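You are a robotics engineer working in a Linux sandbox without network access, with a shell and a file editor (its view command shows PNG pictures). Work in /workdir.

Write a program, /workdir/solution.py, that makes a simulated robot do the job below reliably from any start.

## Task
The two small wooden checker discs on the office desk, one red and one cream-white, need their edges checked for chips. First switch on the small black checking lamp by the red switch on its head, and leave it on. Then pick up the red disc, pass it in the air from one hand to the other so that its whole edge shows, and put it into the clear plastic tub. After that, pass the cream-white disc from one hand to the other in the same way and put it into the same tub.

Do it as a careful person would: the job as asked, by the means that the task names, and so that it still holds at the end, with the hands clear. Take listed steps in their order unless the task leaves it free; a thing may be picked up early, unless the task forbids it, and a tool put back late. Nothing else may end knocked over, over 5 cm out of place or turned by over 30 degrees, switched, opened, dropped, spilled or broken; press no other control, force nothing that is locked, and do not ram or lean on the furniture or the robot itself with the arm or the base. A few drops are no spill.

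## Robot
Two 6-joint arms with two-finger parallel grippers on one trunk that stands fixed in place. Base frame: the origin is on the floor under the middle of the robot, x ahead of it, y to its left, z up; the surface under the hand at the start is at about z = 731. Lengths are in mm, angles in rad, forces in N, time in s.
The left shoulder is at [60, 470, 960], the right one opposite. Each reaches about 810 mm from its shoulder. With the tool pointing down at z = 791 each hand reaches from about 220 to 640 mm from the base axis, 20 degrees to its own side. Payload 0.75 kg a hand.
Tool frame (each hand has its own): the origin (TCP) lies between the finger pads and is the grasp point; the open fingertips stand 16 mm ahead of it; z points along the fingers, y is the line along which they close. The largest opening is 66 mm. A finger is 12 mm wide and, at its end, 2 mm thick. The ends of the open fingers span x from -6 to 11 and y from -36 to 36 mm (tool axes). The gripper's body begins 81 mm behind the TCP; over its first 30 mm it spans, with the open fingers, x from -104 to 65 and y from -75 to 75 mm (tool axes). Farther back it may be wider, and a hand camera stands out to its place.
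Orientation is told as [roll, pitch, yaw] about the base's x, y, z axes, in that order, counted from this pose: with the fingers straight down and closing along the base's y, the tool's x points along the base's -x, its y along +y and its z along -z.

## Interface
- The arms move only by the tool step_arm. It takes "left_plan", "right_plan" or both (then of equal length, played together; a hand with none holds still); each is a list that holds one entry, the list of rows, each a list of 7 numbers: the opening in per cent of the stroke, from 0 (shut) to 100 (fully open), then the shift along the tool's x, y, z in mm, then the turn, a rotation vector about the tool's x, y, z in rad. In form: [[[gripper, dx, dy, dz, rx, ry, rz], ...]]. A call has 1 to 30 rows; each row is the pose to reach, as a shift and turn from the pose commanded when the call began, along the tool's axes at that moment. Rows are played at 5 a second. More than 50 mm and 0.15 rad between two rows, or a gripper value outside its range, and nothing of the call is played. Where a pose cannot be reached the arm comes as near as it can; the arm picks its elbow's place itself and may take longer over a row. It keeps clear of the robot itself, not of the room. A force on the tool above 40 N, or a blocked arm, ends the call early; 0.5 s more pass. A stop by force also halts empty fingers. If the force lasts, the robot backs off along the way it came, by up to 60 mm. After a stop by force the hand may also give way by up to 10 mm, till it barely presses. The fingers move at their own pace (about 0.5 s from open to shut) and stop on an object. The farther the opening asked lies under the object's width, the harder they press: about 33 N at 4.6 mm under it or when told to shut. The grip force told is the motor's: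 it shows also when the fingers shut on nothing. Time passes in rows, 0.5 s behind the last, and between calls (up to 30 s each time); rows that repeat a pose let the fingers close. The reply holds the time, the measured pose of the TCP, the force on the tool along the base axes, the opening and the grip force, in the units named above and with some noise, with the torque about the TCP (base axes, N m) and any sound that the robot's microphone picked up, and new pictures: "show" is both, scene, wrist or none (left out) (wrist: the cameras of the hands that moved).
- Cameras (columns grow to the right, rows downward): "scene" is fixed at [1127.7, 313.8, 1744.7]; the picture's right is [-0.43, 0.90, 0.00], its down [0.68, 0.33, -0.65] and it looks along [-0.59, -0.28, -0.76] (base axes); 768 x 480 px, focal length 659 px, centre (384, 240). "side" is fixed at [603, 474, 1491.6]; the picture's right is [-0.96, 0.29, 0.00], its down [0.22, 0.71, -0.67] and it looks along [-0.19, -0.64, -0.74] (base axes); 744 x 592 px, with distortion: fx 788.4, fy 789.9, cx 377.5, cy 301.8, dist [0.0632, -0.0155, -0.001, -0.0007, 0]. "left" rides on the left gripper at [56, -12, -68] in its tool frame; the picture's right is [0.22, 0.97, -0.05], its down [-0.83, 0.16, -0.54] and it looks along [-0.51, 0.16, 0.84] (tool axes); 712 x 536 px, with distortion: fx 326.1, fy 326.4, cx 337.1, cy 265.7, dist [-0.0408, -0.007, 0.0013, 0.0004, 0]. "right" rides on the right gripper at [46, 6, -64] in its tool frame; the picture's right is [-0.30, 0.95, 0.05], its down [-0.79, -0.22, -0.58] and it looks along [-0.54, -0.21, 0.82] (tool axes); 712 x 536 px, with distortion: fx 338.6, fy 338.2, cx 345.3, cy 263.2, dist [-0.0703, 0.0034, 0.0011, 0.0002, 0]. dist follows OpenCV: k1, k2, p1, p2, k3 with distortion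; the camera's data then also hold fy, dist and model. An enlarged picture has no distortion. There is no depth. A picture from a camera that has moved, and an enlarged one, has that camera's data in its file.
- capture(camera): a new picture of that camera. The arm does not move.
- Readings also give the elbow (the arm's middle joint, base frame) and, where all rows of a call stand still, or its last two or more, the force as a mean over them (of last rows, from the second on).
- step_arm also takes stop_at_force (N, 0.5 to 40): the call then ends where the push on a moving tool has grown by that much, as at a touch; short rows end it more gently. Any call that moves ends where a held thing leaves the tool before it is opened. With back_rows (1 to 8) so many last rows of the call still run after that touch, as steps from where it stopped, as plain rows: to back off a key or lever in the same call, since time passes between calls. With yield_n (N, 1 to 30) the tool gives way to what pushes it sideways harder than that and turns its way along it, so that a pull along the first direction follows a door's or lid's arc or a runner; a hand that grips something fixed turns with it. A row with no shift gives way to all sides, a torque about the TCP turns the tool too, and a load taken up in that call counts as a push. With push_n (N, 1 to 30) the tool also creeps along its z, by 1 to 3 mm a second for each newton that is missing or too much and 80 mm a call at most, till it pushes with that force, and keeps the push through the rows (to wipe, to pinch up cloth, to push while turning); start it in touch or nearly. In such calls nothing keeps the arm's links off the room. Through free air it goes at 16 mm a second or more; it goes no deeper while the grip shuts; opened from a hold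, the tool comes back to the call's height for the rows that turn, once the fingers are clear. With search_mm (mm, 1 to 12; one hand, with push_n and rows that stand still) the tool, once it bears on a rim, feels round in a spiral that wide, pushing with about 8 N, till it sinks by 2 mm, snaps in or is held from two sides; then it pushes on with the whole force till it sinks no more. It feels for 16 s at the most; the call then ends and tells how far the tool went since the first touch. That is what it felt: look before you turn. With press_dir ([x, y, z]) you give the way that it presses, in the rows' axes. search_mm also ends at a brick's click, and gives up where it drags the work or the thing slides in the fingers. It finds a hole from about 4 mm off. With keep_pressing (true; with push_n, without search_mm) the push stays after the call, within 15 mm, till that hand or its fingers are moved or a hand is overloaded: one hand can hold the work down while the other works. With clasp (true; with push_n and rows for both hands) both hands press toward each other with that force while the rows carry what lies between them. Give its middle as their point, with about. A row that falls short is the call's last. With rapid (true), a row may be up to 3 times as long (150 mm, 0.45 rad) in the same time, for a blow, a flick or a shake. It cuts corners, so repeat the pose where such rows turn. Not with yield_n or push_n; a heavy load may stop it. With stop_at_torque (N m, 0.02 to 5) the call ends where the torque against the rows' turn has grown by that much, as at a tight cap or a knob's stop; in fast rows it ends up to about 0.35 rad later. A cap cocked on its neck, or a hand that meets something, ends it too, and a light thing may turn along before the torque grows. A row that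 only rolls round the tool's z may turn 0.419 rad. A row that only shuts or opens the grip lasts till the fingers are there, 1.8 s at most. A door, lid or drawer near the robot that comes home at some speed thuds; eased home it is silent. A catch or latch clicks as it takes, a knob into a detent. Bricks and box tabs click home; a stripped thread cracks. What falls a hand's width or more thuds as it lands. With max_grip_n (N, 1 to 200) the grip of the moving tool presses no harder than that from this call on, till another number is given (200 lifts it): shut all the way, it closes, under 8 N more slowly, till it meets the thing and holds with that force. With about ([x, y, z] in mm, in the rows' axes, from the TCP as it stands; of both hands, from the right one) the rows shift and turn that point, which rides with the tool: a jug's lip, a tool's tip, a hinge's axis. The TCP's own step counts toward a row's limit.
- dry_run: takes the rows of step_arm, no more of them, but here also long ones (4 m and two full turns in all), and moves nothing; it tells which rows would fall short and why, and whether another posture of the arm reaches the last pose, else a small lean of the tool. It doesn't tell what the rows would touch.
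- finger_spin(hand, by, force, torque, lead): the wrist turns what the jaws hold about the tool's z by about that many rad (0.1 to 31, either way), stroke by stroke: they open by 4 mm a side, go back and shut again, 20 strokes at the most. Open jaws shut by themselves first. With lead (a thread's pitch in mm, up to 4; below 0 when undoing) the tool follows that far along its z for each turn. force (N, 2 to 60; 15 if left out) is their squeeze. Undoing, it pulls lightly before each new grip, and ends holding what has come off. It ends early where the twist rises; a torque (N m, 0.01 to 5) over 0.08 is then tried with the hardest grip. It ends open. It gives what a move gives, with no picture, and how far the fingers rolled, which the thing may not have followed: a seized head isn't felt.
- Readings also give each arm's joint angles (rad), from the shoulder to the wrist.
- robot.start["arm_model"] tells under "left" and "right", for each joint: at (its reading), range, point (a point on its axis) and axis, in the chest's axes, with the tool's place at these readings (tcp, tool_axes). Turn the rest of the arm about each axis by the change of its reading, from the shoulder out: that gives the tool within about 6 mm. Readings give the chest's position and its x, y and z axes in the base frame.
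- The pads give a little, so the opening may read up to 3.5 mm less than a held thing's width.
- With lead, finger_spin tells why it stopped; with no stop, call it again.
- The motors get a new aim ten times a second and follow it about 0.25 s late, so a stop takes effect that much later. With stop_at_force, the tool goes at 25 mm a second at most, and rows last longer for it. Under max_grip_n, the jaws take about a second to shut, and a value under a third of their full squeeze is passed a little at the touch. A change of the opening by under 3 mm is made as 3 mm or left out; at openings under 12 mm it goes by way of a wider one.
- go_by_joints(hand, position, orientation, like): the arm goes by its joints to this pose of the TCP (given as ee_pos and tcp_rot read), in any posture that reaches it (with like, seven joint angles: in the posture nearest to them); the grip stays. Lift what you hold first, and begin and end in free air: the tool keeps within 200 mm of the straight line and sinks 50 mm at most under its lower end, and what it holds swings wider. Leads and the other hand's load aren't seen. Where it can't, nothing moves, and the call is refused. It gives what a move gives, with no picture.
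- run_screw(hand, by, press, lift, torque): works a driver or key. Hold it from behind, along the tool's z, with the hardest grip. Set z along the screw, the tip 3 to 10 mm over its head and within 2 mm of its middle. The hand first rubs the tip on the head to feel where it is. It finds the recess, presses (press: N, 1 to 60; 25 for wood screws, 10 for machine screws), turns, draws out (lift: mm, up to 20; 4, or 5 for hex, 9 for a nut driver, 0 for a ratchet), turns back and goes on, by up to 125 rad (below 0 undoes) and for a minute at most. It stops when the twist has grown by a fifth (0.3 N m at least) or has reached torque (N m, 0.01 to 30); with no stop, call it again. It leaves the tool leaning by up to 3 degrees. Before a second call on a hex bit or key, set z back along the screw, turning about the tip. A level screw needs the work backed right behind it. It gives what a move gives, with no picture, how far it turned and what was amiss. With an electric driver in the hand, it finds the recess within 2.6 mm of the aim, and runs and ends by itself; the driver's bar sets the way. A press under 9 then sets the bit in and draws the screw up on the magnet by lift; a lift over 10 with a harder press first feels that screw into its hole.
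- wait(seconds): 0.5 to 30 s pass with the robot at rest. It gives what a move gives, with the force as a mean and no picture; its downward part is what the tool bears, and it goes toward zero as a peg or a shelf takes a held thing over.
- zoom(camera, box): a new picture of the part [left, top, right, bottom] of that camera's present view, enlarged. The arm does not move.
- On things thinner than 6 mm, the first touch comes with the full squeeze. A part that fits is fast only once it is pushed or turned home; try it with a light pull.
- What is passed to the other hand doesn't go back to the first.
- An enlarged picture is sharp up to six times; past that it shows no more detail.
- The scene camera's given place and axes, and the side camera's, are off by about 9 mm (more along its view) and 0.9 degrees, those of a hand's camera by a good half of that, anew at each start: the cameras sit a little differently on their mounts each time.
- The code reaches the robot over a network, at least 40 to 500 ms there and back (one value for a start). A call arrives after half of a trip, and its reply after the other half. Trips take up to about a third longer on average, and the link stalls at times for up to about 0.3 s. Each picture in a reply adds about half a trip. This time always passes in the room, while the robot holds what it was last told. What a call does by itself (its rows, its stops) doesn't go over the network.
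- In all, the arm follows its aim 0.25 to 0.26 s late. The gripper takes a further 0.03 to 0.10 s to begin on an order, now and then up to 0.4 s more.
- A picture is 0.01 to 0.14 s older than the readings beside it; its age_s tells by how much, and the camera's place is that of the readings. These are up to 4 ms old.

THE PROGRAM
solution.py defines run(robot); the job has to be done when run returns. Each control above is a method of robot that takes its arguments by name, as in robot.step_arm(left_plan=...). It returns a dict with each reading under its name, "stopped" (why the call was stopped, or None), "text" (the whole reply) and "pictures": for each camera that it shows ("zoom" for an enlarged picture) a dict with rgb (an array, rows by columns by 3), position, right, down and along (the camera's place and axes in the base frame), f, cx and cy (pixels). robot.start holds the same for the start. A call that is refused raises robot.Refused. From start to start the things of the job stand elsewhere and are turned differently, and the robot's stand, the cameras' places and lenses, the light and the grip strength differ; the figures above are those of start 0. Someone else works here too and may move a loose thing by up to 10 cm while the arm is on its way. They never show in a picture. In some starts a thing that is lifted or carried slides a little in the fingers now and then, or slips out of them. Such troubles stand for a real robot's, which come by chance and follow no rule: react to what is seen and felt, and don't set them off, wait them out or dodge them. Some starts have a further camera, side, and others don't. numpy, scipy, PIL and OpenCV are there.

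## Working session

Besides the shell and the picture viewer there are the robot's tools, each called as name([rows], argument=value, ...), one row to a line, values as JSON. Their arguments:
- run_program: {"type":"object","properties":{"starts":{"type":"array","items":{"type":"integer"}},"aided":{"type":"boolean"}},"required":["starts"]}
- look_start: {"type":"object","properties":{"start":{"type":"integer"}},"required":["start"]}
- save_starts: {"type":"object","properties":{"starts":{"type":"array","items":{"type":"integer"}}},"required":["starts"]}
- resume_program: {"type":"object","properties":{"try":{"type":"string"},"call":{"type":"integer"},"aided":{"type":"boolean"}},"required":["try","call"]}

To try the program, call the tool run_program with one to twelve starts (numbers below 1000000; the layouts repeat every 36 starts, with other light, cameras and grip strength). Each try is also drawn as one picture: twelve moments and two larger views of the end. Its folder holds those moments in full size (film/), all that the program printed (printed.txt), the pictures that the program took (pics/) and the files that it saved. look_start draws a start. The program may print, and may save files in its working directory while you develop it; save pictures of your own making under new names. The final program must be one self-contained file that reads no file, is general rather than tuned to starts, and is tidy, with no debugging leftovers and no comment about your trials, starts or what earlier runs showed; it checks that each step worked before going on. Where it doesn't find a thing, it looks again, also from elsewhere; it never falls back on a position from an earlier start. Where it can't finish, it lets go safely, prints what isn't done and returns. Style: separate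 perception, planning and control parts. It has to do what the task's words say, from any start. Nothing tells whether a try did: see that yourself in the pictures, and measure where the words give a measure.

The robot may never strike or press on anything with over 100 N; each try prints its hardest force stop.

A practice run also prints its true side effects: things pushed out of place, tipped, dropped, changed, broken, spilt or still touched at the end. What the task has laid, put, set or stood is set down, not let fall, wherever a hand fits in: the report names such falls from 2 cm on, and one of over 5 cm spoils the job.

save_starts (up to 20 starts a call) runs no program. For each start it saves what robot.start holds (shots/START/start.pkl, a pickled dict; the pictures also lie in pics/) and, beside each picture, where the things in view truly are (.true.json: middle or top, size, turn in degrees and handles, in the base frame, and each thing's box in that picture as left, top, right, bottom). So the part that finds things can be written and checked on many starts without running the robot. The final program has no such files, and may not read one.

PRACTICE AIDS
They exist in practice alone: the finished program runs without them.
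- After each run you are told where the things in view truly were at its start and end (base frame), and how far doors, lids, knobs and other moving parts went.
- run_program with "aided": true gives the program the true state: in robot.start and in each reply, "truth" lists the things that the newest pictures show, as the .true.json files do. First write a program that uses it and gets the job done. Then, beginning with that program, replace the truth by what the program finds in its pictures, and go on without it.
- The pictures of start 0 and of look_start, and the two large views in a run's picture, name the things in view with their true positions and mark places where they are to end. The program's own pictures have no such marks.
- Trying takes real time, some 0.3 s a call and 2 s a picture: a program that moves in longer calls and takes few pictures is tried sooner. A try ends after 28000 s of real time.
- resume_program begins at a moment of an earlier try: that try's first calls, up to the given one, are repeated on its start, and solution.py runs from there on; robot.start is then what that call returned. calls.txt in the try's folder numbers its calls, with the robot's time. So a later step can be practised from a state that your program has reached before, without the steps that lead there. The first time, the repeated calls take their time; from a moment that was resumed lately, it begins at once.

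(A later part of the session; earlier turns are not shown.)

```bash
cd /workdir && cat dev/p5*.py
```

```text
# ======================================================================================
# The job: looking
# ======================================================================================

FINDERS = {"lamp": find_lamps, **{colour: partial(find_lying_discs, colour) for colour in COLOURS}, "tub": find_tubs}


def nearer_hand(point):
    return min(HANDS, key=lambda hand: np.linalg.norm(point - SHOULDER[hand]))


def need(plan, what):
    if plan is None:
        raise StepFailed(f"found no way to {what}")
    return plan


class Scout:
    """Takes the cameras where they are needed, and keeps the station's knowledge of the things up to date."""

    SURE_SCORE = {"lamp": 0.9, "red": 1.6, "white": 1.6, "tub": 1.35}
    SURVEY = (Viewpoint(260, 0, 290, -0.9), Viewpoint(120, 90, 320, -0.4), Viewpoint(170, 0, 250),
              Viewpoint(120, -90, 320, 0.4), Viewpoint(300, 0, 250, 0.9))
    WIDE = (Viewpoint(200, 70, 340), Viewpoint(200, -70, 340))
    CARRYING = (Viewpoint(70, 40, 260, aim=0.15), Viewpoint(70, -40, 260, aim=0.15))
    STEEP = (Viewpoint(30, 50, 260, aim=0.45), Viewpoint(30, -50, 260, aim=0.45))
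    OVERHEAD = (Viewpoint(0, 30, 240, 2.3, 0.85), Viewpoint(0, -30, 240, 2.3, 0.85))

    def __init__(self, station):
        self.station, self.arms, self.things = station, station.arms, station.things

    def survey(self):
        """Calibrate both arms over the desk, and find all the things."""
        overviews = self.station.overviews(fresh=False)
        guesses = {name: [sighting.thing for sighting in self._sightings(name, overviews, 60)[:2]] for name in FINDERS}
        if guesses["lamp"]:
            self.things["lamp"] = guesses["lamp"][0]
        ahead = np.array([480.0, 0.0, self.station.desk_z])
        discs = [disc.position for disc in guesses["red"][:1]]
        discs += [disc.position for disc in guesses["white"]
                  if discs and np.linalg.norm(disc.position - discs[0]) < 400][:1]
        views = self._calibrate([np.mean([*discs, ahead], axis=0), ahead + [30, -130, 0], ahead + [0, 130, 0]])
        for name in FINDERS:
            if name == "tub" or not self._recognise(name, views):
                self.search(name, [thing.position for thing in guesses[name]])

    def search(self, name, hints, known=None):
        """Find a thing; a disc that is known from before may also lie tilted or on top of something."""
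        for hand, place in self._places_to_look(name, hints):
            views = self._look(hand, place, self.CARRYING if self.arms[hand].load else self.WIDE)
            if self._recognise(name, views, known):
                return
        raise StepFailed(f"cannot find the {name}" + " disc" * (name in COLOURS))

    def inspect_lamp(self, hand, standoff):
        """Find the lever anew from two places in front of it; tells how much of the lamp's light they show."""
        arm, space, views = self.arms[hand], self.station.space(hand), []
        tips = arm.model.tool(standoff).place(FINGERTIP + [(0, 0, -70), (0, 45, -20), (0, -45, -20)]) + 15 * UP
        farther = max((space.with_tip_at(standoff, tip) for tip in tips),
                      key=lambda joints: (allowed(joints), min(space.clearance(joints), 20)))
        for goal in (farther, standoff):
            self.station.travel(hand, goal)
            views.append(arm.view())
        lamp, matched = fit_lamp(views, self.things["lamp"])
        if matched < 0.5:
            self.search("lamp", [self.things["lamp"].position])
            raise StepFailed("the lamp's switch was not where it was expected")
        self.things["lamp"] = lamp
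        return sum(map(glow, views))

    def recheck_disc(self, hand, colour):
        """Find a disc anew from where the hand stands, or else wherever it is; tells how far off it was."""
        known = self.things[colour]
        found = find_discs_like(self.arms[hand].view(), known)
        if found and np.linalg.norm(found[0].thing.position - known.position) < 130:
            self.things[colour] = found[0].thing
        else:
            self.search(colour, [known.position], known)
        return np.linalg.norm(self.things[colour].position - known.position)

    def recheck_tub(self, hand):
        """Find the tub and the held disc anew from over the tub; tells how far they have moved against each other."""
        arm, tub = self.arms[hand], self.things["tub"]
        load, view = arm.load, arm.view()
        self._fit_load(arm, [view])
        slide = arm.tool.axes @ (arm.load.position - load.position)
        view.occluders = [*view.occluders, Convex(arm.held.points())]
        found, matched = fit_tub([view], tub, 0.002, 0.2)
        if matched > 0.6:
            self.things["tub"] = found
        else:
            self.search("tub", [tub.position])
        return self.things["tub"].position - tub.position - slide

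    def recheck_load(self, hand):
        """Measure, with both hands' cameras, how the disc sits in this hand."""
        self._fit_load(self.arms[hand], [arm.view() for arm in self.arms.values()])

    def look_into_tub(self, hand, disc):
        """The disc as it lies in the tub; None if it is not there."""
        for viewpoints in (self.STEEP, self.OVERHEAD):
            tub = self.things["tub"]
            views = self._look(hand, tub.position, viewpoints)
            found, matched = fit_tub(views, tub, 0.002) if views else (tub, 1.0)
            if matched < 0.6:
                self.search("tub", [tub.position])
                continue
            self.things["tub"] = found
            lying = find_disc_in_tub(views, found, disc)
            if lying:
                return next((s.thing for s in find_fallen_discs(views, lying, self.station.desk_z, 20)), lying)
        return None

    def _calibrate(self, middles):
        """Calibrate over the first of these places where that works; gives the views that it took there."""
        for middle in middles:
            views = [view for hand in HANDS[::-1] for view in self._look(hand, middle, self.SURVEY)]
            if {view.hand for view in views} == set(HANDS):
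                if min(self.station.calibration.survey(views, middle).values()) >= 60:
                    return views
        raise StepFailed("cannot calibrate the arms")

    def _look(self, hand, place, viewpoints):
        self.station.park(OTHER[hand])
        return [view for viewpoint in viewpoints for view in self.station.look(hand, place, viewpoint)]

    def _places_to_look(self, name, hints):
        """Hands and places: first the hints, then what the fixed cameras now suggest, then all over the desk."""
        yield from ((nearer_hand(place), place) for place in hints)
        for hand in HANDS:
            if not self.arms[hand].load:
                self.station.park(hand)
        suggested = [sighting.thing.position for sighting in self._sightings(name, self.station.overviews(), 60)[:3]]
        yield from ((nearer_hand(place), place) for place in suggested)
        yield from ((OTHER[nearer_hand(place)], place) for place in hints)
        all_over = corners((400, 650), (0, -300, 300, 620), [self.station.desk_z])
        yield from ((nearer_hand(place), place) for place in all_over)

    def _sightings(self, name, views, spacing):
        return agreed([s for view in views for s in FINDERS[name](view, self.station.desk_z)], spacing)

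    def _recognise(self, name, views, known=None):
        """Take note of the thing if several hand views agree on it; tells whether they do."""
        found = [s for s in self._sightings(name, views, 14)[:1] if s.score >= self.SURE_SCORE[name]]
        if found:
            fit = {"lamp": fit_lamp, "tub": fit_tub}.get(name, fit_resting_disc)
            found = [fit(views, found[0].thing)]
        elif known:
            found = [s for s in find_fallen_discs(views, known, self.station.desk_z, 300) if self._rests(s.thing)]
        if found:
            self.things[name] = found[0].thing
        return bool(found)

    def _rests(self, disc):
        """Whether the desk or the lamp would bear a disc that lay like this."""
        points = disc.points()
        return -6 < points[:, 2].min() - self.station.desk_z < 13 or abs(self.things["lamp"].distance(points).min()) < 7

    def _fit_load(self, holder, views):
        fingers = [body for arm in self.arms.values() for body in finger_bodies(arm.tool, arm.gap)]
        load, score = fit_held_disc(views, holder.tool, holder.load, fingers)
        if score > 0.65:
            holder.load = load


# ======================================================================================
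# The job: doing
# ======================================================================================

class Job:
    """The task's steps; each one is checked, and taken up again from where it went wrong."""

    ATTEMPTS = 6

    def __init__(self, robot):
        self.station = Station(robot)
        self.scout = Scout(self.station)
        self.arms, self.things = self.station.arms, self.station.things
        self.unlit_glow = None
        self.hand_for, self.passed, self.in_tub = {}, set(), {}

    def run(self):
        steps = [("finding the things", self.prepare), ("switching on the lamp", self.switch_on_lamp)]
        steps += [(f"passing the {colour} disc over and into the tub", partial(self.move_disc, colour))
                  for colour in COLOURS]
        while steps and self.attempt(*steps[0]):
            steps.pop(0)
        undone = [name for name, _ in steps]
        for hand in HANDS:
            name = f"getting the {hand} hand clear"
            if not self.attempt(name, partial(self.clear_away, hand)):
                undone.append(name)
        print("Not done: " + "; ".join(undone) if undone else "The lamp is on and both discs are in the tub.")

    def attempt(self, name, step):
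        """Try a step until it works; tells whether it did."""
        for _ in range(self.ATTEMPTS):
            try:
                step()
                return True
            except (StepFailed, ValueError, cv2.error) as trouble:
                print(f"While {name}: {trouble}")
                self.recover()
        return False

    def recover(self):
        """Draw the hands back from what they worked at, an empty one first, and open the empty ones."""
        for arm in sorted(self.arms.values(), key=lambda arm: arm.load is not None):
            with suppress(StepFailed):
                self.station.back_off(arm.hand)
                arm.set_opening(0 if arm.load else FULL_GAP)

    def prepare(self):
        for arm in self.arms.values():
            with suppress(Refused):
                arm.take_command()
        self.scout.survey()

    def switch_on_lamp(self):
        """Flip the lever up with shut fingers, and see that it stays up and the lamp shines."""
        station = self.station
        spaces = [station.space(hand, 0.0, "lamp", alone=True) for hand in HANDS]
        hand, axes, (standoff, _, _) = need(plan_flip(spaces, self.things["lamp"]), "reach the lamp's switch")
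        arm = self.arms[hand]
        station.park(OTHER[hand])
        light = self.scout.inspect_lamp(hand, standoff)
        repeated = self.unlit_glow is not None
        if not repeated:
            self.unlit_glow = light
        tools = flip_tools(self.things["lamp"], axes)
        standoff, under = need(chain(arm.model, tools[:2], arm.joints), "get under the lamp's switch")
        arm.set_opening(0)
        station.glide(hand, under)
        arm.settle(under, 1.5)
        arm.pry_up(tools[2].place(FINGERTIP)[2] + 4 * repeated)
        station.glide(hand, under)
        station.glide(hand, standoff)
        arm.set_opening(FULL_GAP)
        shines = self.scout.inspect_lamp(hand, standoff) > self.unlit_glow + 200
        lever_up = self.things["lamp"].lever_angle > 0
        if not (any if repeated else all)((shines, lever_up)):
            raise StepFailed("the lamp does not seem to be on")

    def move_disc(self, colour):
        """Do what is left of picking this disc up, passing it over and putting it into the tub.

        Once passed, it stays with the second hand, even if that has to pick it up again.
        """
        if colour not in self.things and not self.arms[self.hand_for[colour]].load:
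            self.trace(colour)
        if colour in self.things:
            if colour not in self.passed:
                self.hand_for[colour] = OTHER[nearer_hand(self.things["tub"].position)]
            self.pick_up(colour, self.hand_for[colour])
        if colour not in self.passed:
            self.pass_over(colour, self.hand_for[colour])
        if colour not in self.in_tub:
            self.put_in_tub(self.hand_for[colour])
            self.trace(colour)
        if colour not in self.in_tub:
            raise StepFailed(f"the {colour} disc has not ended in the tub")

    def trace(self, colour):
        """Find out where a disc has ended that has left the fingers."""
        hand = self.hand_for[colour]
        disc = self.arms[hand].last_held
        near_tub = np.linalg.norm(level(disc.position - self.things["tub"].position)) < 120
        lying = near_tub and self.scout.look_into_tub(hand, disc)
        if lying:
            self.things[colour] = lying
        else:
            self.scout.search(colour, [level(disc.position) + self.station.desk_z * UP], disc)
        if colour in self.passed and self.things["tub"].contains(self.things[colour].position):
            self.in_tub[colour] = self.things.pop(colour)

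    def pick_up(self, colour, hand):
        """Take the disc by its edge; where it is out of this hand's reach, the other one first shoves it nearer."""
        for _ in range(5):
            if self.reach_round(colour, hand, plan_grasp):
                self.arms[hand].grip(self.things[colour])
                del self.things[colour]
                self.station.draw_back(hand, 15, 45)
                return
            self.shove(colour, OTHER[hand], self.station.free_spot(hand))
        raise StepFailed(f"the {colour} disc stays out of the {hand} hand's reach")

    def shove(self, colour, hand, toward):
        arm = self.arms[hand]
        postures = need(self.reach_round(colour, hand, partial(plan_shove, toward=toward)), f"reach the {colour} disc")
        disc, start = self.things[colour], arm.tool.position
        self.station.follow(hand, postures[2:-1])
        self.things[colour] = disc.at(disc.pose.shifted(level(arm.tool.position - start)))
        self.station.glide(hand, postures[-1])
        self.scout.recheck_disc(hand, colour)

    def reach_round(self, colour, hand, planner):
        """Put the open fingers round the disc as it lies now; gives the planner's postures, if it has any."""
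        station, arm, confirmed = self.station, self.arms[hand], False
        for _ in range(6):
            disc = self.things[colour]
            postures = planner(station.space(hand, grasp_gap(disc), colour, alone=True), disc, arm.joints)
            if postures is None:
                return None
            if not confirmed or arm.miss(postures[0]) > 8:
                station.park(OTHER[hand])
                arm.opening = grasp_gap(disc)
                station.travel(hand, postures[0])
            if confirmed:
                station.descend(hand, postures[1])
                return postures
            confirmed = self.scout.recheck_disc(hand, colour) < 7
        raise StepFailed(f"cannot get over the {colour} disc")

    def pass_over(self, colour, giver):
        """Let the other hand pinch the disc's faces, which leaves free the part of its edge that was held."""
        station, taker = self.station, OTHER[giver]
        giving, taking = self.arms[giver], self.arms[taker]
        plan = need(plan_handover(station.space(giver, alone=True), station.space(taker, PINCH_GAP, alone=True),
                                  giving.load, station.calibration.bare_desk() + 85 * UP), "bring the hands together")
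        station.park(taker)
        station.travel(giver, plan.giving, 60)
        taking.opening = PINCH_GAP
        station.travel(taker, plan.taking)
        for standoff in (28, 0):
            self.scout.recheck_load(giver)
            tools = pinch_tools(giving.tool, giving.load, plan.side, [standoff])
            goal = need(chain(taking.model, tools, taking.joints), "take the disc over")[0]
            station.glide(taker, goal)
            taking.settle(goal, 1.3 + standoff / 10)
        giving.update()
        taking.grip(giving.held)
        self.hand_for[colour] = taker
        self.passed.add(colour)
        giving.let_go(grasp_gap(giving.load))
        station.draw_back(giver, 70)
        self.scout.recheck_load(taker)

    def put_in_tub(self, hand):
        """Lower the held disc into the tub, wherever that stands by then, and let it go."""
        station, arm = self.station, self.arms[hand]
        station.park(OTHER[hand])
        over, inside = self.get_over_tub(hand)
        try:
            station.follow(hand, [inside])
            arm.let_go(release_gap(arm.load))
        finally:
            station.follow(hand, [over])

    def get_over_tub(self, hand):
        """Carry the disc to where the camera confirms the tub beneath it; gives the postures over and in it."""
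        station, arm = self.station, self.arms[hand]
        for _ in range(5):
            tub, space = self.things["tub"], station.space(hand, release_gap(arm.load), "tub", alone=True)
            tools = need(plan_release(space, tub, self.in_tub.values(), arm.load), "reach into the tub")
            station.travel(hand, plan_peek(space, tools[0], tub.position + tub.height * UP), tub.height + 35)
            shift = self.scout.recheck_tub(hand)
            postures = np.linalg.norm(shift) < 6 and chain(arm.model, [tool.shifted(shift) for tool in tools])
            if postures:
                station.travel(hand, postures[0], 0.0)
                return postures
        raise StepFailed("cannot get over the tub")

    def clear_away(self, hand):
        """Lay down on the bare desk what the hand still holds, and park it."""
        station, arm = self.station, self.arms[hand]
        if arm.load:
            with suppress(StepFailed):
                station.park(OTHER[hand])
            over, down = need(plan_set_down(station.space(hand), arm.load, station.free_spot(hand)), "lay the disc down")
            station.travel(hand, over)
            station.glide(hand, down)
            arm.let_go(release_gap(arm.load))
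            station.glide(hand, over)
        station.park(hand)


def run(robot):
    Job(robot).run()
```

```bash
cd /workdir && sed -n 35,95p dev/p3*.py; cat dev/harness.py; cat build.sh
```

```text
    def __init__(self, model, gap, obstacles, load=None, support_z=-np.inf):
        self.model, self.hand, self.obstacles, self.support_z = model, model.hand, obstacles, support_z
        self.hand_spheres = hand_spheres(model, gap, load)

    def tip(self, joints):
        return self.model.tool(joints).place(FINGERTIP)

    def body(self, joints):
        elbow, wrist, tool = self.model.links(joints)
        return Spheres(np.vstack([tool.place(self.hand_spheres.centres), np.linspace(wrist, elbow, 7)]),
                       np.r_[self.hand_spheres.radii, np.full(7, 40)])

    def clearance(self, joints):
        body = self.body(joints)
        over_support = (body.centres[:, 2] - body.radii)[body.radii > 0].min() - self.support_z
        return min(over_support, *((obstacle.distance(body.centres) - body.radii).min() for obstacle in self.obstacles))

    def with_tip_at(self, joints, point):
        """The posture with the same wrist joints that has the fingertips there, or as near as it can."""
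        joints = joints.copy()
        for _ in range(12):
            tip = self.tip(joints)
            if np.linalg.norm(point - tip) < 0.1:
                break
            slopes = np.array([self.tip(joints + 1e-4 * step) - tip for step in np.eye(6)[:3]]) * 1e4
            change = np.linalg.solve(slopes @ slopes.T + 30 * np.eye(3), slopes @ (point - tip))
            joints[:3] += change / max(1, np.abs(change).max() / 0.3)
            joints[2] = max(joints[2], JOINT_MIN[2] - 0.05)
        return joints

    def shifted(self, joints, shift):
        """The posture that has the fingertips shifted by this much, with the hand turned as little as can be."""
        goal = self.model.joints(self.model.tool(joints).shifted(shift), joints)
        if goal is None or np.abs(goal - joints).max() > 1.0:
            return self.with_tip_at(joints, self.tip(joints) + shift)
        return goal

    def way_out(self, joints):
        """A posture away from what the hand is close to: back along its fingers or up, whichever leaves more room."""
        ways = unit(np.linspace(-self.model.tool(joints).axes[:, 2], UP, 3))
        return max((self.shifted(joints, 70 * way) for way in ways),
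                   key=lambda goal: min(map(self.clearance, np.linspace(joints, goal, 9)[1:])))

    def line(self, start, goal):
        """Postures that lead the fingertips straight from one posture to another; None if that can't be done."""
        first, last = self.tip(start), self.tip(goal)
        count = 2 + int(max(np.linalg.norm(last - first) / 15, np.abs(goal - start).max() / 0.12))
        points = np.linspace(first, last, count)
        path = np.array([self.with_tip_at(*step) for step in zip(np.linspace(start, goal, count), points)])
        on_line = all(np.linalg.norm(self.tip(joints) - point) < 3 for joints, point in zip(path, points))
        return list(path) if on_line and all(allowed(joints, 0.05) for joints in path[1:]) else None

    @staticmethod
    def swing(start, goal):
        """Postures that turn each joint evenly from one posture to another."""
        return list(np.linspace(start, goal, 2 + int(np.abs(goal - start).max() / 0.05)))

    def hop(self, start, path):
        """Postures that cover the path's first bit with shoulder and elbow first both rising, then both sinking.



# ---------------- development harness (not part of the final program) ----------------
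import pickle as _pickle, traceback as _tb, time as _time, copy as _copy, sys as _sys
np.set_printoptions(precision=1, suppress=True, linewidth=220)
_LOG, _NOTES, _ST = [], [], {"call": 0, "clock": 0, "truth": None}
def _note(*a): _NOTES.append("%3d %5.1f " % (_ST["call"], _ST["clock"]) + " ".join(str(x) for x in a))
def _plain(x):
    if isinstance(x, View):
        d = {k: v for k, v in x.__dict__.items() if k not in ("_features",)}
        return ("@", "View", _plain(d))
    if isinstance(x, tuple) and hasattr(x, "_fields"): return ("@t", type(x).__name__, [_plain(v) for v in x])
    if isinstance(x, (list, tuple, type({}.values()))): return [_plain(v) for v in x]
    if isinstance(x, dict): return {k: _plain(v) for k, v in x.items()}
    if callable(x): return None
    if type(x).__name__ in globals() and hasattr(x, "__dict__"): return ("@", type(x).__name__, _plain(x.__dict__))
    return x
def _short(x):
    if hasattr(x, "giving"): return "%s %s" % (np.degrees(x.giving).astype(int), np.degrees(x.taking).astype(int))
    if isinstance(x, list) and x and isinstance(x[0], np.ndarray) and len(x) > 1: return "q%s" % np.round(np.degrees(x[1])).astype(int)
    if isinstance(x, list): return "[" + ", ".join(_short(v) for v in x[:3]) + "]"
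    if isinstance(x, Sighting): return "%.2f %s" % (x.score, _short(x.thing))
    if isinstance(x, Disc): return "%s %s r%.1f n%s" % (x.colour, x.position, x.radius, np.round(100 * x.pose.axes[:, 2]).astype(int))
    if isinstance(x, Tub): return "tub %s s%.3f" % (x.position, x.scale)
    if isinstance(x, Lamp): return "lamp %s f%.1f a%.1f" % (x.position, np.degrees(x.facing), np.degrees(x.lever_angle))
    if hasattr(x, "_fields") and hasattr(x, "axes"):
        return "%s az%.0f tilt%.0f yz%.2f q%s" % (getattr(x, "hand", ""), np.degrees(heading(x.axes[:, 2])), np.degrees(np.arccos(-x.axes[2, 2])), x.axes[2, 1], np.round(np.degrees(x.postures[1])).astype(int))
    if isinstance(x, Pose): return "%s az%.0f tilt%.0f xz%.2f yz%.2f" % (x.position, np.degrees(heading(x.axes[:, 2])), np.degrees(np.arccos(-x.axes[2, 2])), x.axes[2, 0], x.axes[2, 1])
    if isinstance(x, float): return "%.2f" % x
    return str(x)[:150].replace("\n", " ")
def _spy(name, quiet=False):
    f = globals()[name]
    def g(*a, **k):
        depth = _ST.get("depth", 0); _ST["depth"] = depth + 1; t = _time.process_time()
        try: r = f(*a, **k)
        finally: _ST["depth"] = depth
        if depth == 0:
            _LOG.append((name, _ST["call"], _plain(a), _plain(k), _plain(r), _ST["truth"]))
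            if not quiet or r: _note("  #%d" % (len(_LOG) - 1), name, _short(r), "(%.1fs)" % (_time.process_time() - t))
        return r
    globals()[name] = g
    for k, v in FINDERS.items():
        if v is f: FINDERS[k] = g
for _n in list(globals()):
    if _n.startswith(("find_", "fit_", "plan_")) and _n not in ("find_edges", "fit_outlines"): _spy(_n, _n.startswith("find_"))
def _trace(cls, name, after=None):
    f = getattr(cls, name)
    def g(self, *a, **k):
        if after is None: _note(">", name, *[x for x in a if isinstance(x, str)])
        r = f(self, *a, **k)
        if after: _note("  " + name, after(self, r, *a, **k))
        return r
    setattr(cls, name, g)
for _c in [c for n, c in globals().items() if n in ("Job", "Scout", "Hands", "Handling")]:
    for _n, _f in list(vars(_c).items()):
        if callable(_f) and not _n.startswith("__") and _n not in ("_sightings", "_places_to_look", "_fit_load", "_recognise"): _trace(_c, _n)
def _err(s, goal): return "%s miss %.1f d%s dq%s tip%s" % (s.hand, s.miss(goal), s.tool.place(FINGERTIP) - s.model.tool(goal).place(FINGERTIP), 1000 * (s.joints - goal), s.tool.place(FINGERTIP) - s.calibration.desk_z * UP) + " F%s" % _ST.get(s.hand)
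_trace(Arm, "follow", lambda s, r, path, *a, **k: _err(s, path[-1]))
_trace(Arm, "settle", lambda s, r, goal, *a, **k: _err(s, goal))
_trace(Arm, "set_opening", lambda s, r, g, *a, **k: "%s %.1f -> %.1f" % (s.hand, g, s.gap))
_trace(Calibration, "survey", lambda s, r, v, m: (_LOG.append(("survey", _ST["call"], _plain([v, m, s.models]), {}, r, _ST["truth"])), "#%d %s desk %.1f" % (len(_LOG) - 1, r, s.desk_z))[1])
_pry = Arm.pry_up
def _pry2(s, h):
    _ST["pry"] = (s, h)
    try: return _pry(s, h)
    finally: _ST["pry"] = None
Arm.pry_up = _pry2
_call0 = Arm._call
def _call1(s, *a, **k):
    r = _call0(s, *a, **k)
    if _ST.get("pry"): _note("  pry %.1f" % (s.tool.place(FINGERTIP)[2] - _ST["pry"][1]), s.tool.place(FINGERTIP)[:2], 1000 * (s.commanded - s.joints), _ST[s.hand], {k: v for k, v in r.items() if "sound" in k or "hear" in k})
    return r
Arm._call = _call1
class _Robot:
    def __init__(s, r): s.r, s.start, s.Refused = r, r.start, r.Refused
    def __getattr__(s, name):
        def g(**k):
            r = getattr(s.r, name)(**k); _ST["call"] += 1; _ST["clock"] = r.get("clock", _ST["clock"])
            if r.get("pictures"):
                _ST["truth"] = r.get("truth")
                for o in r.get("truth") or []:
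                    if o["name"] == "checker" or "tub" in o["name"]:
                        p = np.array(o["centre"]); seen = _ST.setdefault("seen", [])
                        if all(np.linalg.norm(p - q) > 2.5 for q in seen): seen.append(p); _note("TRUE", o["name"][-7:], p)
            for h in HANDS:
                if h + "_contact_force" in r: _ST[h] = np.round(r[h + "_contact_force"]).astype(int)
            head = r["text"].split("clock:")[0].strip()
            if r["stopped"] or (head not in _ST.setdefault("heads", set()) and not _ST["heads"].add(head) and len(head) > 25): _note("!!", r["stopped"], "|", head[:400].replace("\n", " "))
            return r
        return g
_print = print
def print(*a): _ST["np"] = _ST.get("np", 0) + 1; (_ST["np"] < 4 or not str(a[0]).startswith("While")) and _print(" ".join(map(str, a))[:170]); _note("PRINT", *a)
_run = run
def run(robot):
    try: _run(_Robot(robot))
    except Exception:
        print(_tb.format_exc()[-250:]); _note(_tb.format_exc()[-600:])
    open("notes.txt", "w").write("\n".join(_NOTES) + "\n"); _pickle.dump(_LOG, open("log.pkl", "wb"))
    print("calls", _ST["call"], "clock", _ST["clock"])
#!/bin/bash
cd /workdir; cat dev/p[0-9]_*.py > solution.py
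[ "$1" = final ] || cat dev/harness.py $1 >> solution.py
python3 -c "import solution"
```

```bash
cd /workdir && cat dev/p2*.py
```

```text
# ======================================================================================
# Perception: the things of the job
# ======================================================================================

Blob = namedtuple("Blob", "pixel area")
Sighting = namedtuple("Sighting", "thing score")


def colour_blobs(view, colour):
    """Compact patches that are redder, or whiter, than what is round them."""
    rgb = cv2.GaussianBlur(view.rgb.astype(np.float32), (0, 0), 0.8)
    if colour == "red":
        image, thresholds = redness(rgb), (0.62, 0.54, 0.47, 0.41, 0.35, 0.28)
    else:
        image, thresholds = rgb[..., :2].min(axis=2), (235, 220, 200, 180, 160, 135, 110, 90)
    blobs = []
    for threshold in thresholds:
        mask = cv2.morphologyEx((image > threshold).astype(np.uint8), cv2.MORPH_CLOSE, np.ones((3, 3)))
        for contour in cv2.findContours(mask, cv2.RETR_LIST, cv2.CHAIN_APPROX_SIMPLE)[0]:
            area = -cv2.contourArea(contour, oriented=True)
            if area < 8:
                continue
            moments = cv2.moments(cv2.convexHull(contour))
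            pixel = np.array([moments["m10"], moments["m01"]]) / moments["m00"]
            if area > 0.7 * moments["m00"]:
                blobs.append(Blob(pixel, area + cv2.arcLength(contour, True) / 2))
    return blobs


def outline_area(view, points):
    return cv2.contourArea(cv2.convexHull(view.project(points).astype(np.float32))) + 1e-6


def within_reach(point):
    return point is not None and point[0] > 150 and min(
        np.linalg.norm(level(point - SHOULDER[hand])) for hand in HANDS) < 900


def distinct(sightings, spacing):
    """The best sightings first, without those that repeat a better one."""
    kept = []
    for sighting in sorted(sightings, key=lambda s: -s.score):
        if all(np.linalg.norm(sighting.thing.position - k.thing.position) > spacing for k in kept):
            kept.append(sighting)
    return kept


def colour_share(view, disc):
    """Which share of the disc's visible part has the disc's colour."""
    points = disc.pose.place(np.vstack([ring(share * disc.radius, 0, 12) for share in (0.3, 0.55, 0.8)]))
    points = points[view.shows(points)]
    if len(points) < 6:
        return 0.0
    columns, rows = view.project(points).round().astype(int).T
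    rgb = view.rgb[rows, columns].astype(float)
    if disc.colour == "red":
        return np.mean((redness(rgb) > 0.33) & (rgb[:, 1] - rgb[:, 2] < 0.3 * (rgb[:, 0] - rgb[:, 2])))
    return np.mean((rgb[:, 1] > 110) & (np.abs(rgb[:, 0] / (rgb[:, 1] + 1) - 1.04) < 0.2)
                   & (rgb[:, 2] > 0.55 * rgb[:, 1]))


def disc_sighting(views, disc, fit):
    plausible = fit.visible > 0.4 and abs(disc.radius - Disc.RADIUS) < 3
    colour = np.mean([colour_share(view, disc) for view in views])
    return Sighting(disc, plausible * fit.matched * min(1.0, colour + 0.2))


def fit_resting_disc(views, disc, radius_spread=1.5):
    """Fit the place and the radius of a disc whose height and tilt are known."""
    def resting(values):
        return Disc(disc.colour, Pose([values[0], values[1], disc.position[2]], disc.pose.axes), values[2])

    fit = fit_outlines(views, lambda values: [resting(values).points()], [*disc.position[:2], disc.radius],
                       (10, 10, radius_spread), disc.colour, 0.08, (7, 3, 1.5))
    return disc_sighting(views, resting(fit.values), fit)


def find_discs_like(view, known, radius_spread=0.05):
    """Discs that have the known one's colour, size, height and tilt, best first."""
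    seeds = []
    for blob in colour_blobs(view, known.colour):
        middle = view.on_level(blob.pixel, known.position[2])
        if within_reach(middle):
            disc = known.at(Pose(middle, known.pose.axes))
            fill = blob.area / outline_area(view, disc.points())
            if 0.4 < fill < 1.6:
                seeds.append(Sighting(disc, -abs(fill - 1)))
    sightings = [fit_resting_disc([view], seed.thing, radius_spread) for seed in distinct(seeds, 6)[:12]]
    return distinct([s for s in sightings if s.score > 0.7], 15)


def find_lying_discs(colour, view, desk_z):
    """Discs of this colour that lie flat on the desk, best first."""
    return find_discs_like(view, Disc(colour, Pose((desk_z + Disc.THICKNESS / 2) * UP)), 1.5)


def blob_crossings(views, colour):
    """Points where two views both show a patch of this colour and of about a disc's size."""
    blobs = [colour_blobs(view, colour) for view in views]
    if len(views) != 2 or not all(blobs):
        return []
    rays = [view.local_rays([blob.pixel for blob in own]) @ view.pose.axes.T for view, own in zip(views, blobs)]
    sizes = [np.array([blob.area for blob in own]) / view.focal[0] ** 2 for view, own in zip(views, blobs)]
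    baseline, cosines = views[1].pose.position - views[0].pose.position, rays[0] @ rays[1].T
    first = ((rays[0] @ baseline)[:, None] - cosines * (rays[1] @ baseline)) / (1 - cosines ** 2 + 1e-9)
    second = first * cosines - rays[1] @ baseline
    points = first[..., None] * rays[0][:, None]
    apart = np.linalg.norm(points - baseline - second[..., None] * rays[1], axis=2)
    areas = np.array([sizes[0][:, None] * first ** 2, sizes[1] * second ** 2])
    meet = (first > 50) & (apart < 6) & ((areas > 180) & (areas < 2200)).all(axis=0)
    sightings = [Sighting(Pose(views[0].pose.position + point), -gap) for point, gap in zip(points[meet], apart[meet])]
    return [sighting.thing.position for sighting in distinct(sightings, 10)]


def find_fallen_discs(views, known, desk_z, within):
    """Discs like the known one and this close to it that two views show, at any height and tilt; best first."""
    def resting(values):
        return known.at(Pose(values[:3], turn([values[3], values[4], 0])))

    points = [point for point in blob_crossings(views, known.colour)
              if np.linalg.norm(level(point - known.position)) < within and -10 < point[2] - desk_z < 200]
    tilts = np.vstack([np.zeros(3), ring(0.8, 0, 4), ring(np.pi / 2, 0, 8)[:4]])[:, :2]
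    fits = [fit_outlines(views, lambda values: [resting(values).points()], [*point, *tilt], (8, 8, 8, 0.4, 0.4),
                         known.colour, 0.08, (6, 3, 1.5)) for point in points[:8] for tilt in tilts]
    sightings = [disc_sighting(views, resting(fit.values), fit) for fit in fits]
    return distinct([s for s in sightings if s.score > 0.9], 15)


def lamp_likeness(view, lamp):
    """How well the lamp's outline parts its grey from the warm colours round it."""
    reach = 7 * view.pixels_per_mm(lamp.position)
    outlines = [Outline(view, part.points()) for part in lamp.parts]
    steps = np.concatenate([contrast(view.feature("neutral"), o.pixels, o.normals, reach) for o in outlines])
    return np.clip(steps / 0.3, -1, 1).sum() / (2 * Outline.COUNT)


def find_lamps(view, desk_z):
    """Lamps whose lever is one of the red patches in the view, best first."""
    middle = Lamp(np.zeros(3), 0).lever_points().mean(axis=0)
    levers = []
    for blob in colour_blobs(view, "red"):
        point = view.on_level(blob.pixel, desk_z + Lamp.PIVOT_HEIGHT + middle[2])
        if within_reach(point) and 70 < blob.area / view.pixels_per_mm(point) ** 2 < 700:
            levers.append(Sighting(Pose(point), float(sample(view.feature("red"), blob.pixel[None])[0])))
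    sightings = []
    for lever, _ in distinct(levers, 15)[:5]:
        toward_robot = heading(-lever.position) + np.radians(np.arange(-100, 101, 4))
        lamp = max((Lamp(lever.position - about_z(facing) @ middle, facing) for facing in toward_robot),
                   key=lambda candidate: lamp_likeness(view, candidate))
        sightings.append(Sighting(lamp, lamp_likeness(view, lamp)))
    return distinct([s for s in sightings if s.score > 0.2], 30)


def tub_likeness(view, feet, margin):
    """For tubs standing at these places: how well their outlines part something milky from its surround."""
    tub, outward = Tub(np.zeros(3)), ring(1.0, 0.0, 24)
    wall_normals = outward - UP * (tub.rim_radius - tub.foot_radius) / tub.height
    facing = ((view.pose.position - feet[:, None] - tub.foot(24)) * wall_normals).sum(axis=2) > 0
    points = feet[:, None] + np.where(facing[..., None], tub.foot(24), tub.rim(24))
    inner, outer = view.project(points - margin * outward), view.project(points + margin * outward)
    steps = contrast(view.feature("milky"), (outer + inner) / 2, (outer - inner) / 2, 1.0)
    return (np.clip(steps / 0.25, -1, 1) * view.inside(outer) * (sample(view.rgb[..., 1], inner) > 55)).mean(axis=1)


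def fit_tub(views, tub, scale_spread=0.03, least_visible=0.35):
    """Fit the tub's place and size to its outline and its rim."""
    def standing(values):
        return Tub([values[0], values[1], tub.position[2]], values[2])

    def bodies(values):
        return [np.vstack([standing(values).rim(), standing(values).foot()]), standing(values).rim()]

    fit = fit_outlines(views, bodies, [*tub.position[:2], tub.scale], (10, 10, scale_spread), "milky", 0.05,
                       (8, 5, 3, 1.5))
    plausible = fit.visible > least_visible and 0.88 < fit.values[2] < 1.17
    return Sighting(standing(fit.values), plausible * fit.matched)


def find_tubs(view, desk_z):
    """Tubs that stand on the desk, best first."""
    feet = corners(np.arange(150, 950, 8), np.arange(-1000, 1100, 8), [desk_z])
    feet = feet[view.inside(view.project(feet + 30 * UP))]
    if not len(feet):
        return []
    likeness = tub_likeness(view, feet, 7)
    seeds = distinct([Sighting(Tub(feet[i]), likeness[i]) for i in np.argsort(-likeness)[:80]], 25)
    sightings = []
    for seed in seeds[:5]:
        tub, matched = fit_tub([view], seed.thing)
        sightings.append(Sighting(tub, (matched + tub_likeness(view, tub.position[None], 3)[0]) / 2))
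    return distinct([s for s in sightings if s.score > 0.5], 40)


def fit_lamp(views, lamp):
    """Fit the lamp's facing to its outline, then its place and the lever's angle to the lever's outline."""
    x, y, z = lamp.position
    facing = fit_outlines(views, lambda values: [part.points() for part in Lamp([*values[:2], z], values[2]).parts],
                          [x, y, lamp.facing], (3, 3, 0.05), "neutral", 0.1, (12, 8, 4)).values[2]
    fits = [fit_outlines(views, lambda values: [Lamp(values[:3], facing, values[3]).lever_points()],
                         [x, y, z, angle], (5, 5, 2, 0.03), "red", 0.12, (6, 3, 1.5),
                         [Convex(lamp.pose.place(corners(*Lamp.HEAD) - [3, 0, 0]))])
            for angle in (Lamp.OFF, Lamp.ON)]
    best = max(fits, key=lambda fit: fit.matched - abs(fit.values[2] - z) / 20)
    return Sighting(Lamp(best.values[:3], facing, best.values[3]), best.matched)


def fit_held_disc(views, tool, load, occluders):
    """Fit how a disc sits between this tool's fingers, where it can slide along the pads and swivel on them."""
    feature = "red" if load.colour == "red" else "any"

    def held(values):
        return load.at(Pose(load.position + values[:3], turn(values[3:]) @ load.pose.axes))

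    def bodies(values):
        return [tool.place(held(values).points())]

    def edge_strength(values):
        outlines = [Outline(view, bodies(values)[0], occluders) for view in views]
        steps = np.concatenate([contrast(o.view.feature(feature), o.pixels, o.normals, 5) for o in outlines])
        return np.clip(steps, 0, 0.3).sum() / (len(steps) + 10)

    def refined(seed):
        fit = fit_outlines(views, bodies, seed, (2, 0.7, 2, 0.02, 0.06, 0.02), feature, 0.07, (2.5, 1.5, 1), occluders)
        change = np.linalg.norm(fit.values * [1, 1, 1, 20, 20, 20])
        return Sighting(held(fit.values), fit.matched * (fit.visible > 0.2) - change / 150)

    unmoved = refined(np.zeros(6))
    if unmoved.score > 0.92:
        return unmoved
    slides, swivels = np.arange(-12.0, 13.0, 3.0), np.linspace(-0.8, 0.8, 5)
    seeds = sorted((np.array([x, 0, z, 0, swivel, 0]) for x, z, swivel in corners(slides, slides, swivels)),
                   key=edge_strength)
    return max([unmoved, *map(refined, seeds[-8:])], key=lambda sighting: sighting.score)


def tint(view, colour):
    """How reddish or creamy each pixel is; a disc behind the tub's milky wall raises this by more than one."""
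    red, green, blue = np.moveaxis(np.log(cv2.GaussianBlur(view.rgb.astype(np.float32), (0, 0), 1.5) + 5), -1, 0)
    return (red - green) / 0.13 if colour == "red" else (green - blue - 0.5 * (red - green)) / 0.024


def find_disc_in_tub(views, tub, disc):
    """About where this disc lies in the tub; None if it is not there."""
    steps = np.arange(-30.0, 31.0, 3.0)
    places = corners(steps, steps, tub.floor_z + np.array([5, 11, 17, 23]))
    places = places[np.hypot(places[:, 0], places[:, 1]) < tub.foot_radius - 12] + level(tub.position)
    patch = corners(*[np.arange(-12.0, 13.0, 3.0)] * 2, (-3, 3))
    patch = patch[np.linalg.norm(patch, axis=1) < 14]
    floor = np.linspace(tub.position, tub.foot(), 9)[3:-1]
    share = np.zeros(len(places))
    for view in views:
        pixels = view.project(places[:, None] + patch)
        red, white = (sample(image, pixels) > np.median(sample(image, view.project(floor))) + 1
                      for image in (tint(view, "red"), tint(view, "white")))
        share += ((red if disc.colour == "red" else white & ~red) & view.inside(pixels)).mean(axis=1) / len(views)
    if share.max() < 0.3:
        return None
    middle = places[share > 0.97 * share.max()].mean(axis=0)
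    return disc.at(Pose(level(middle) + (tub.floor_z + Disc.THICKNESS / 2) * UP))


def glow(view):
    """How many pixels show the violet light of the lamp."""
    red, green, blue = np.moveaxis(view.rgb.astype(float), -1, 0)
    return int(((blue > 90) & (blue > 1.7 * green) & (blue > 1.2 * red)).sum())


def agreed(sightings, spacing):
    """Merge sightings of the same thing from several views; their scores add up."""
    def total(best):
        return sum(s.score for s in sightings if np.linalg.norm(s.thing.position - best.thing.position) <= spacing)

    return distinct([Sighting(best.thing, total(best)) for best in distinct(sightings, spacing)], spacing)
```

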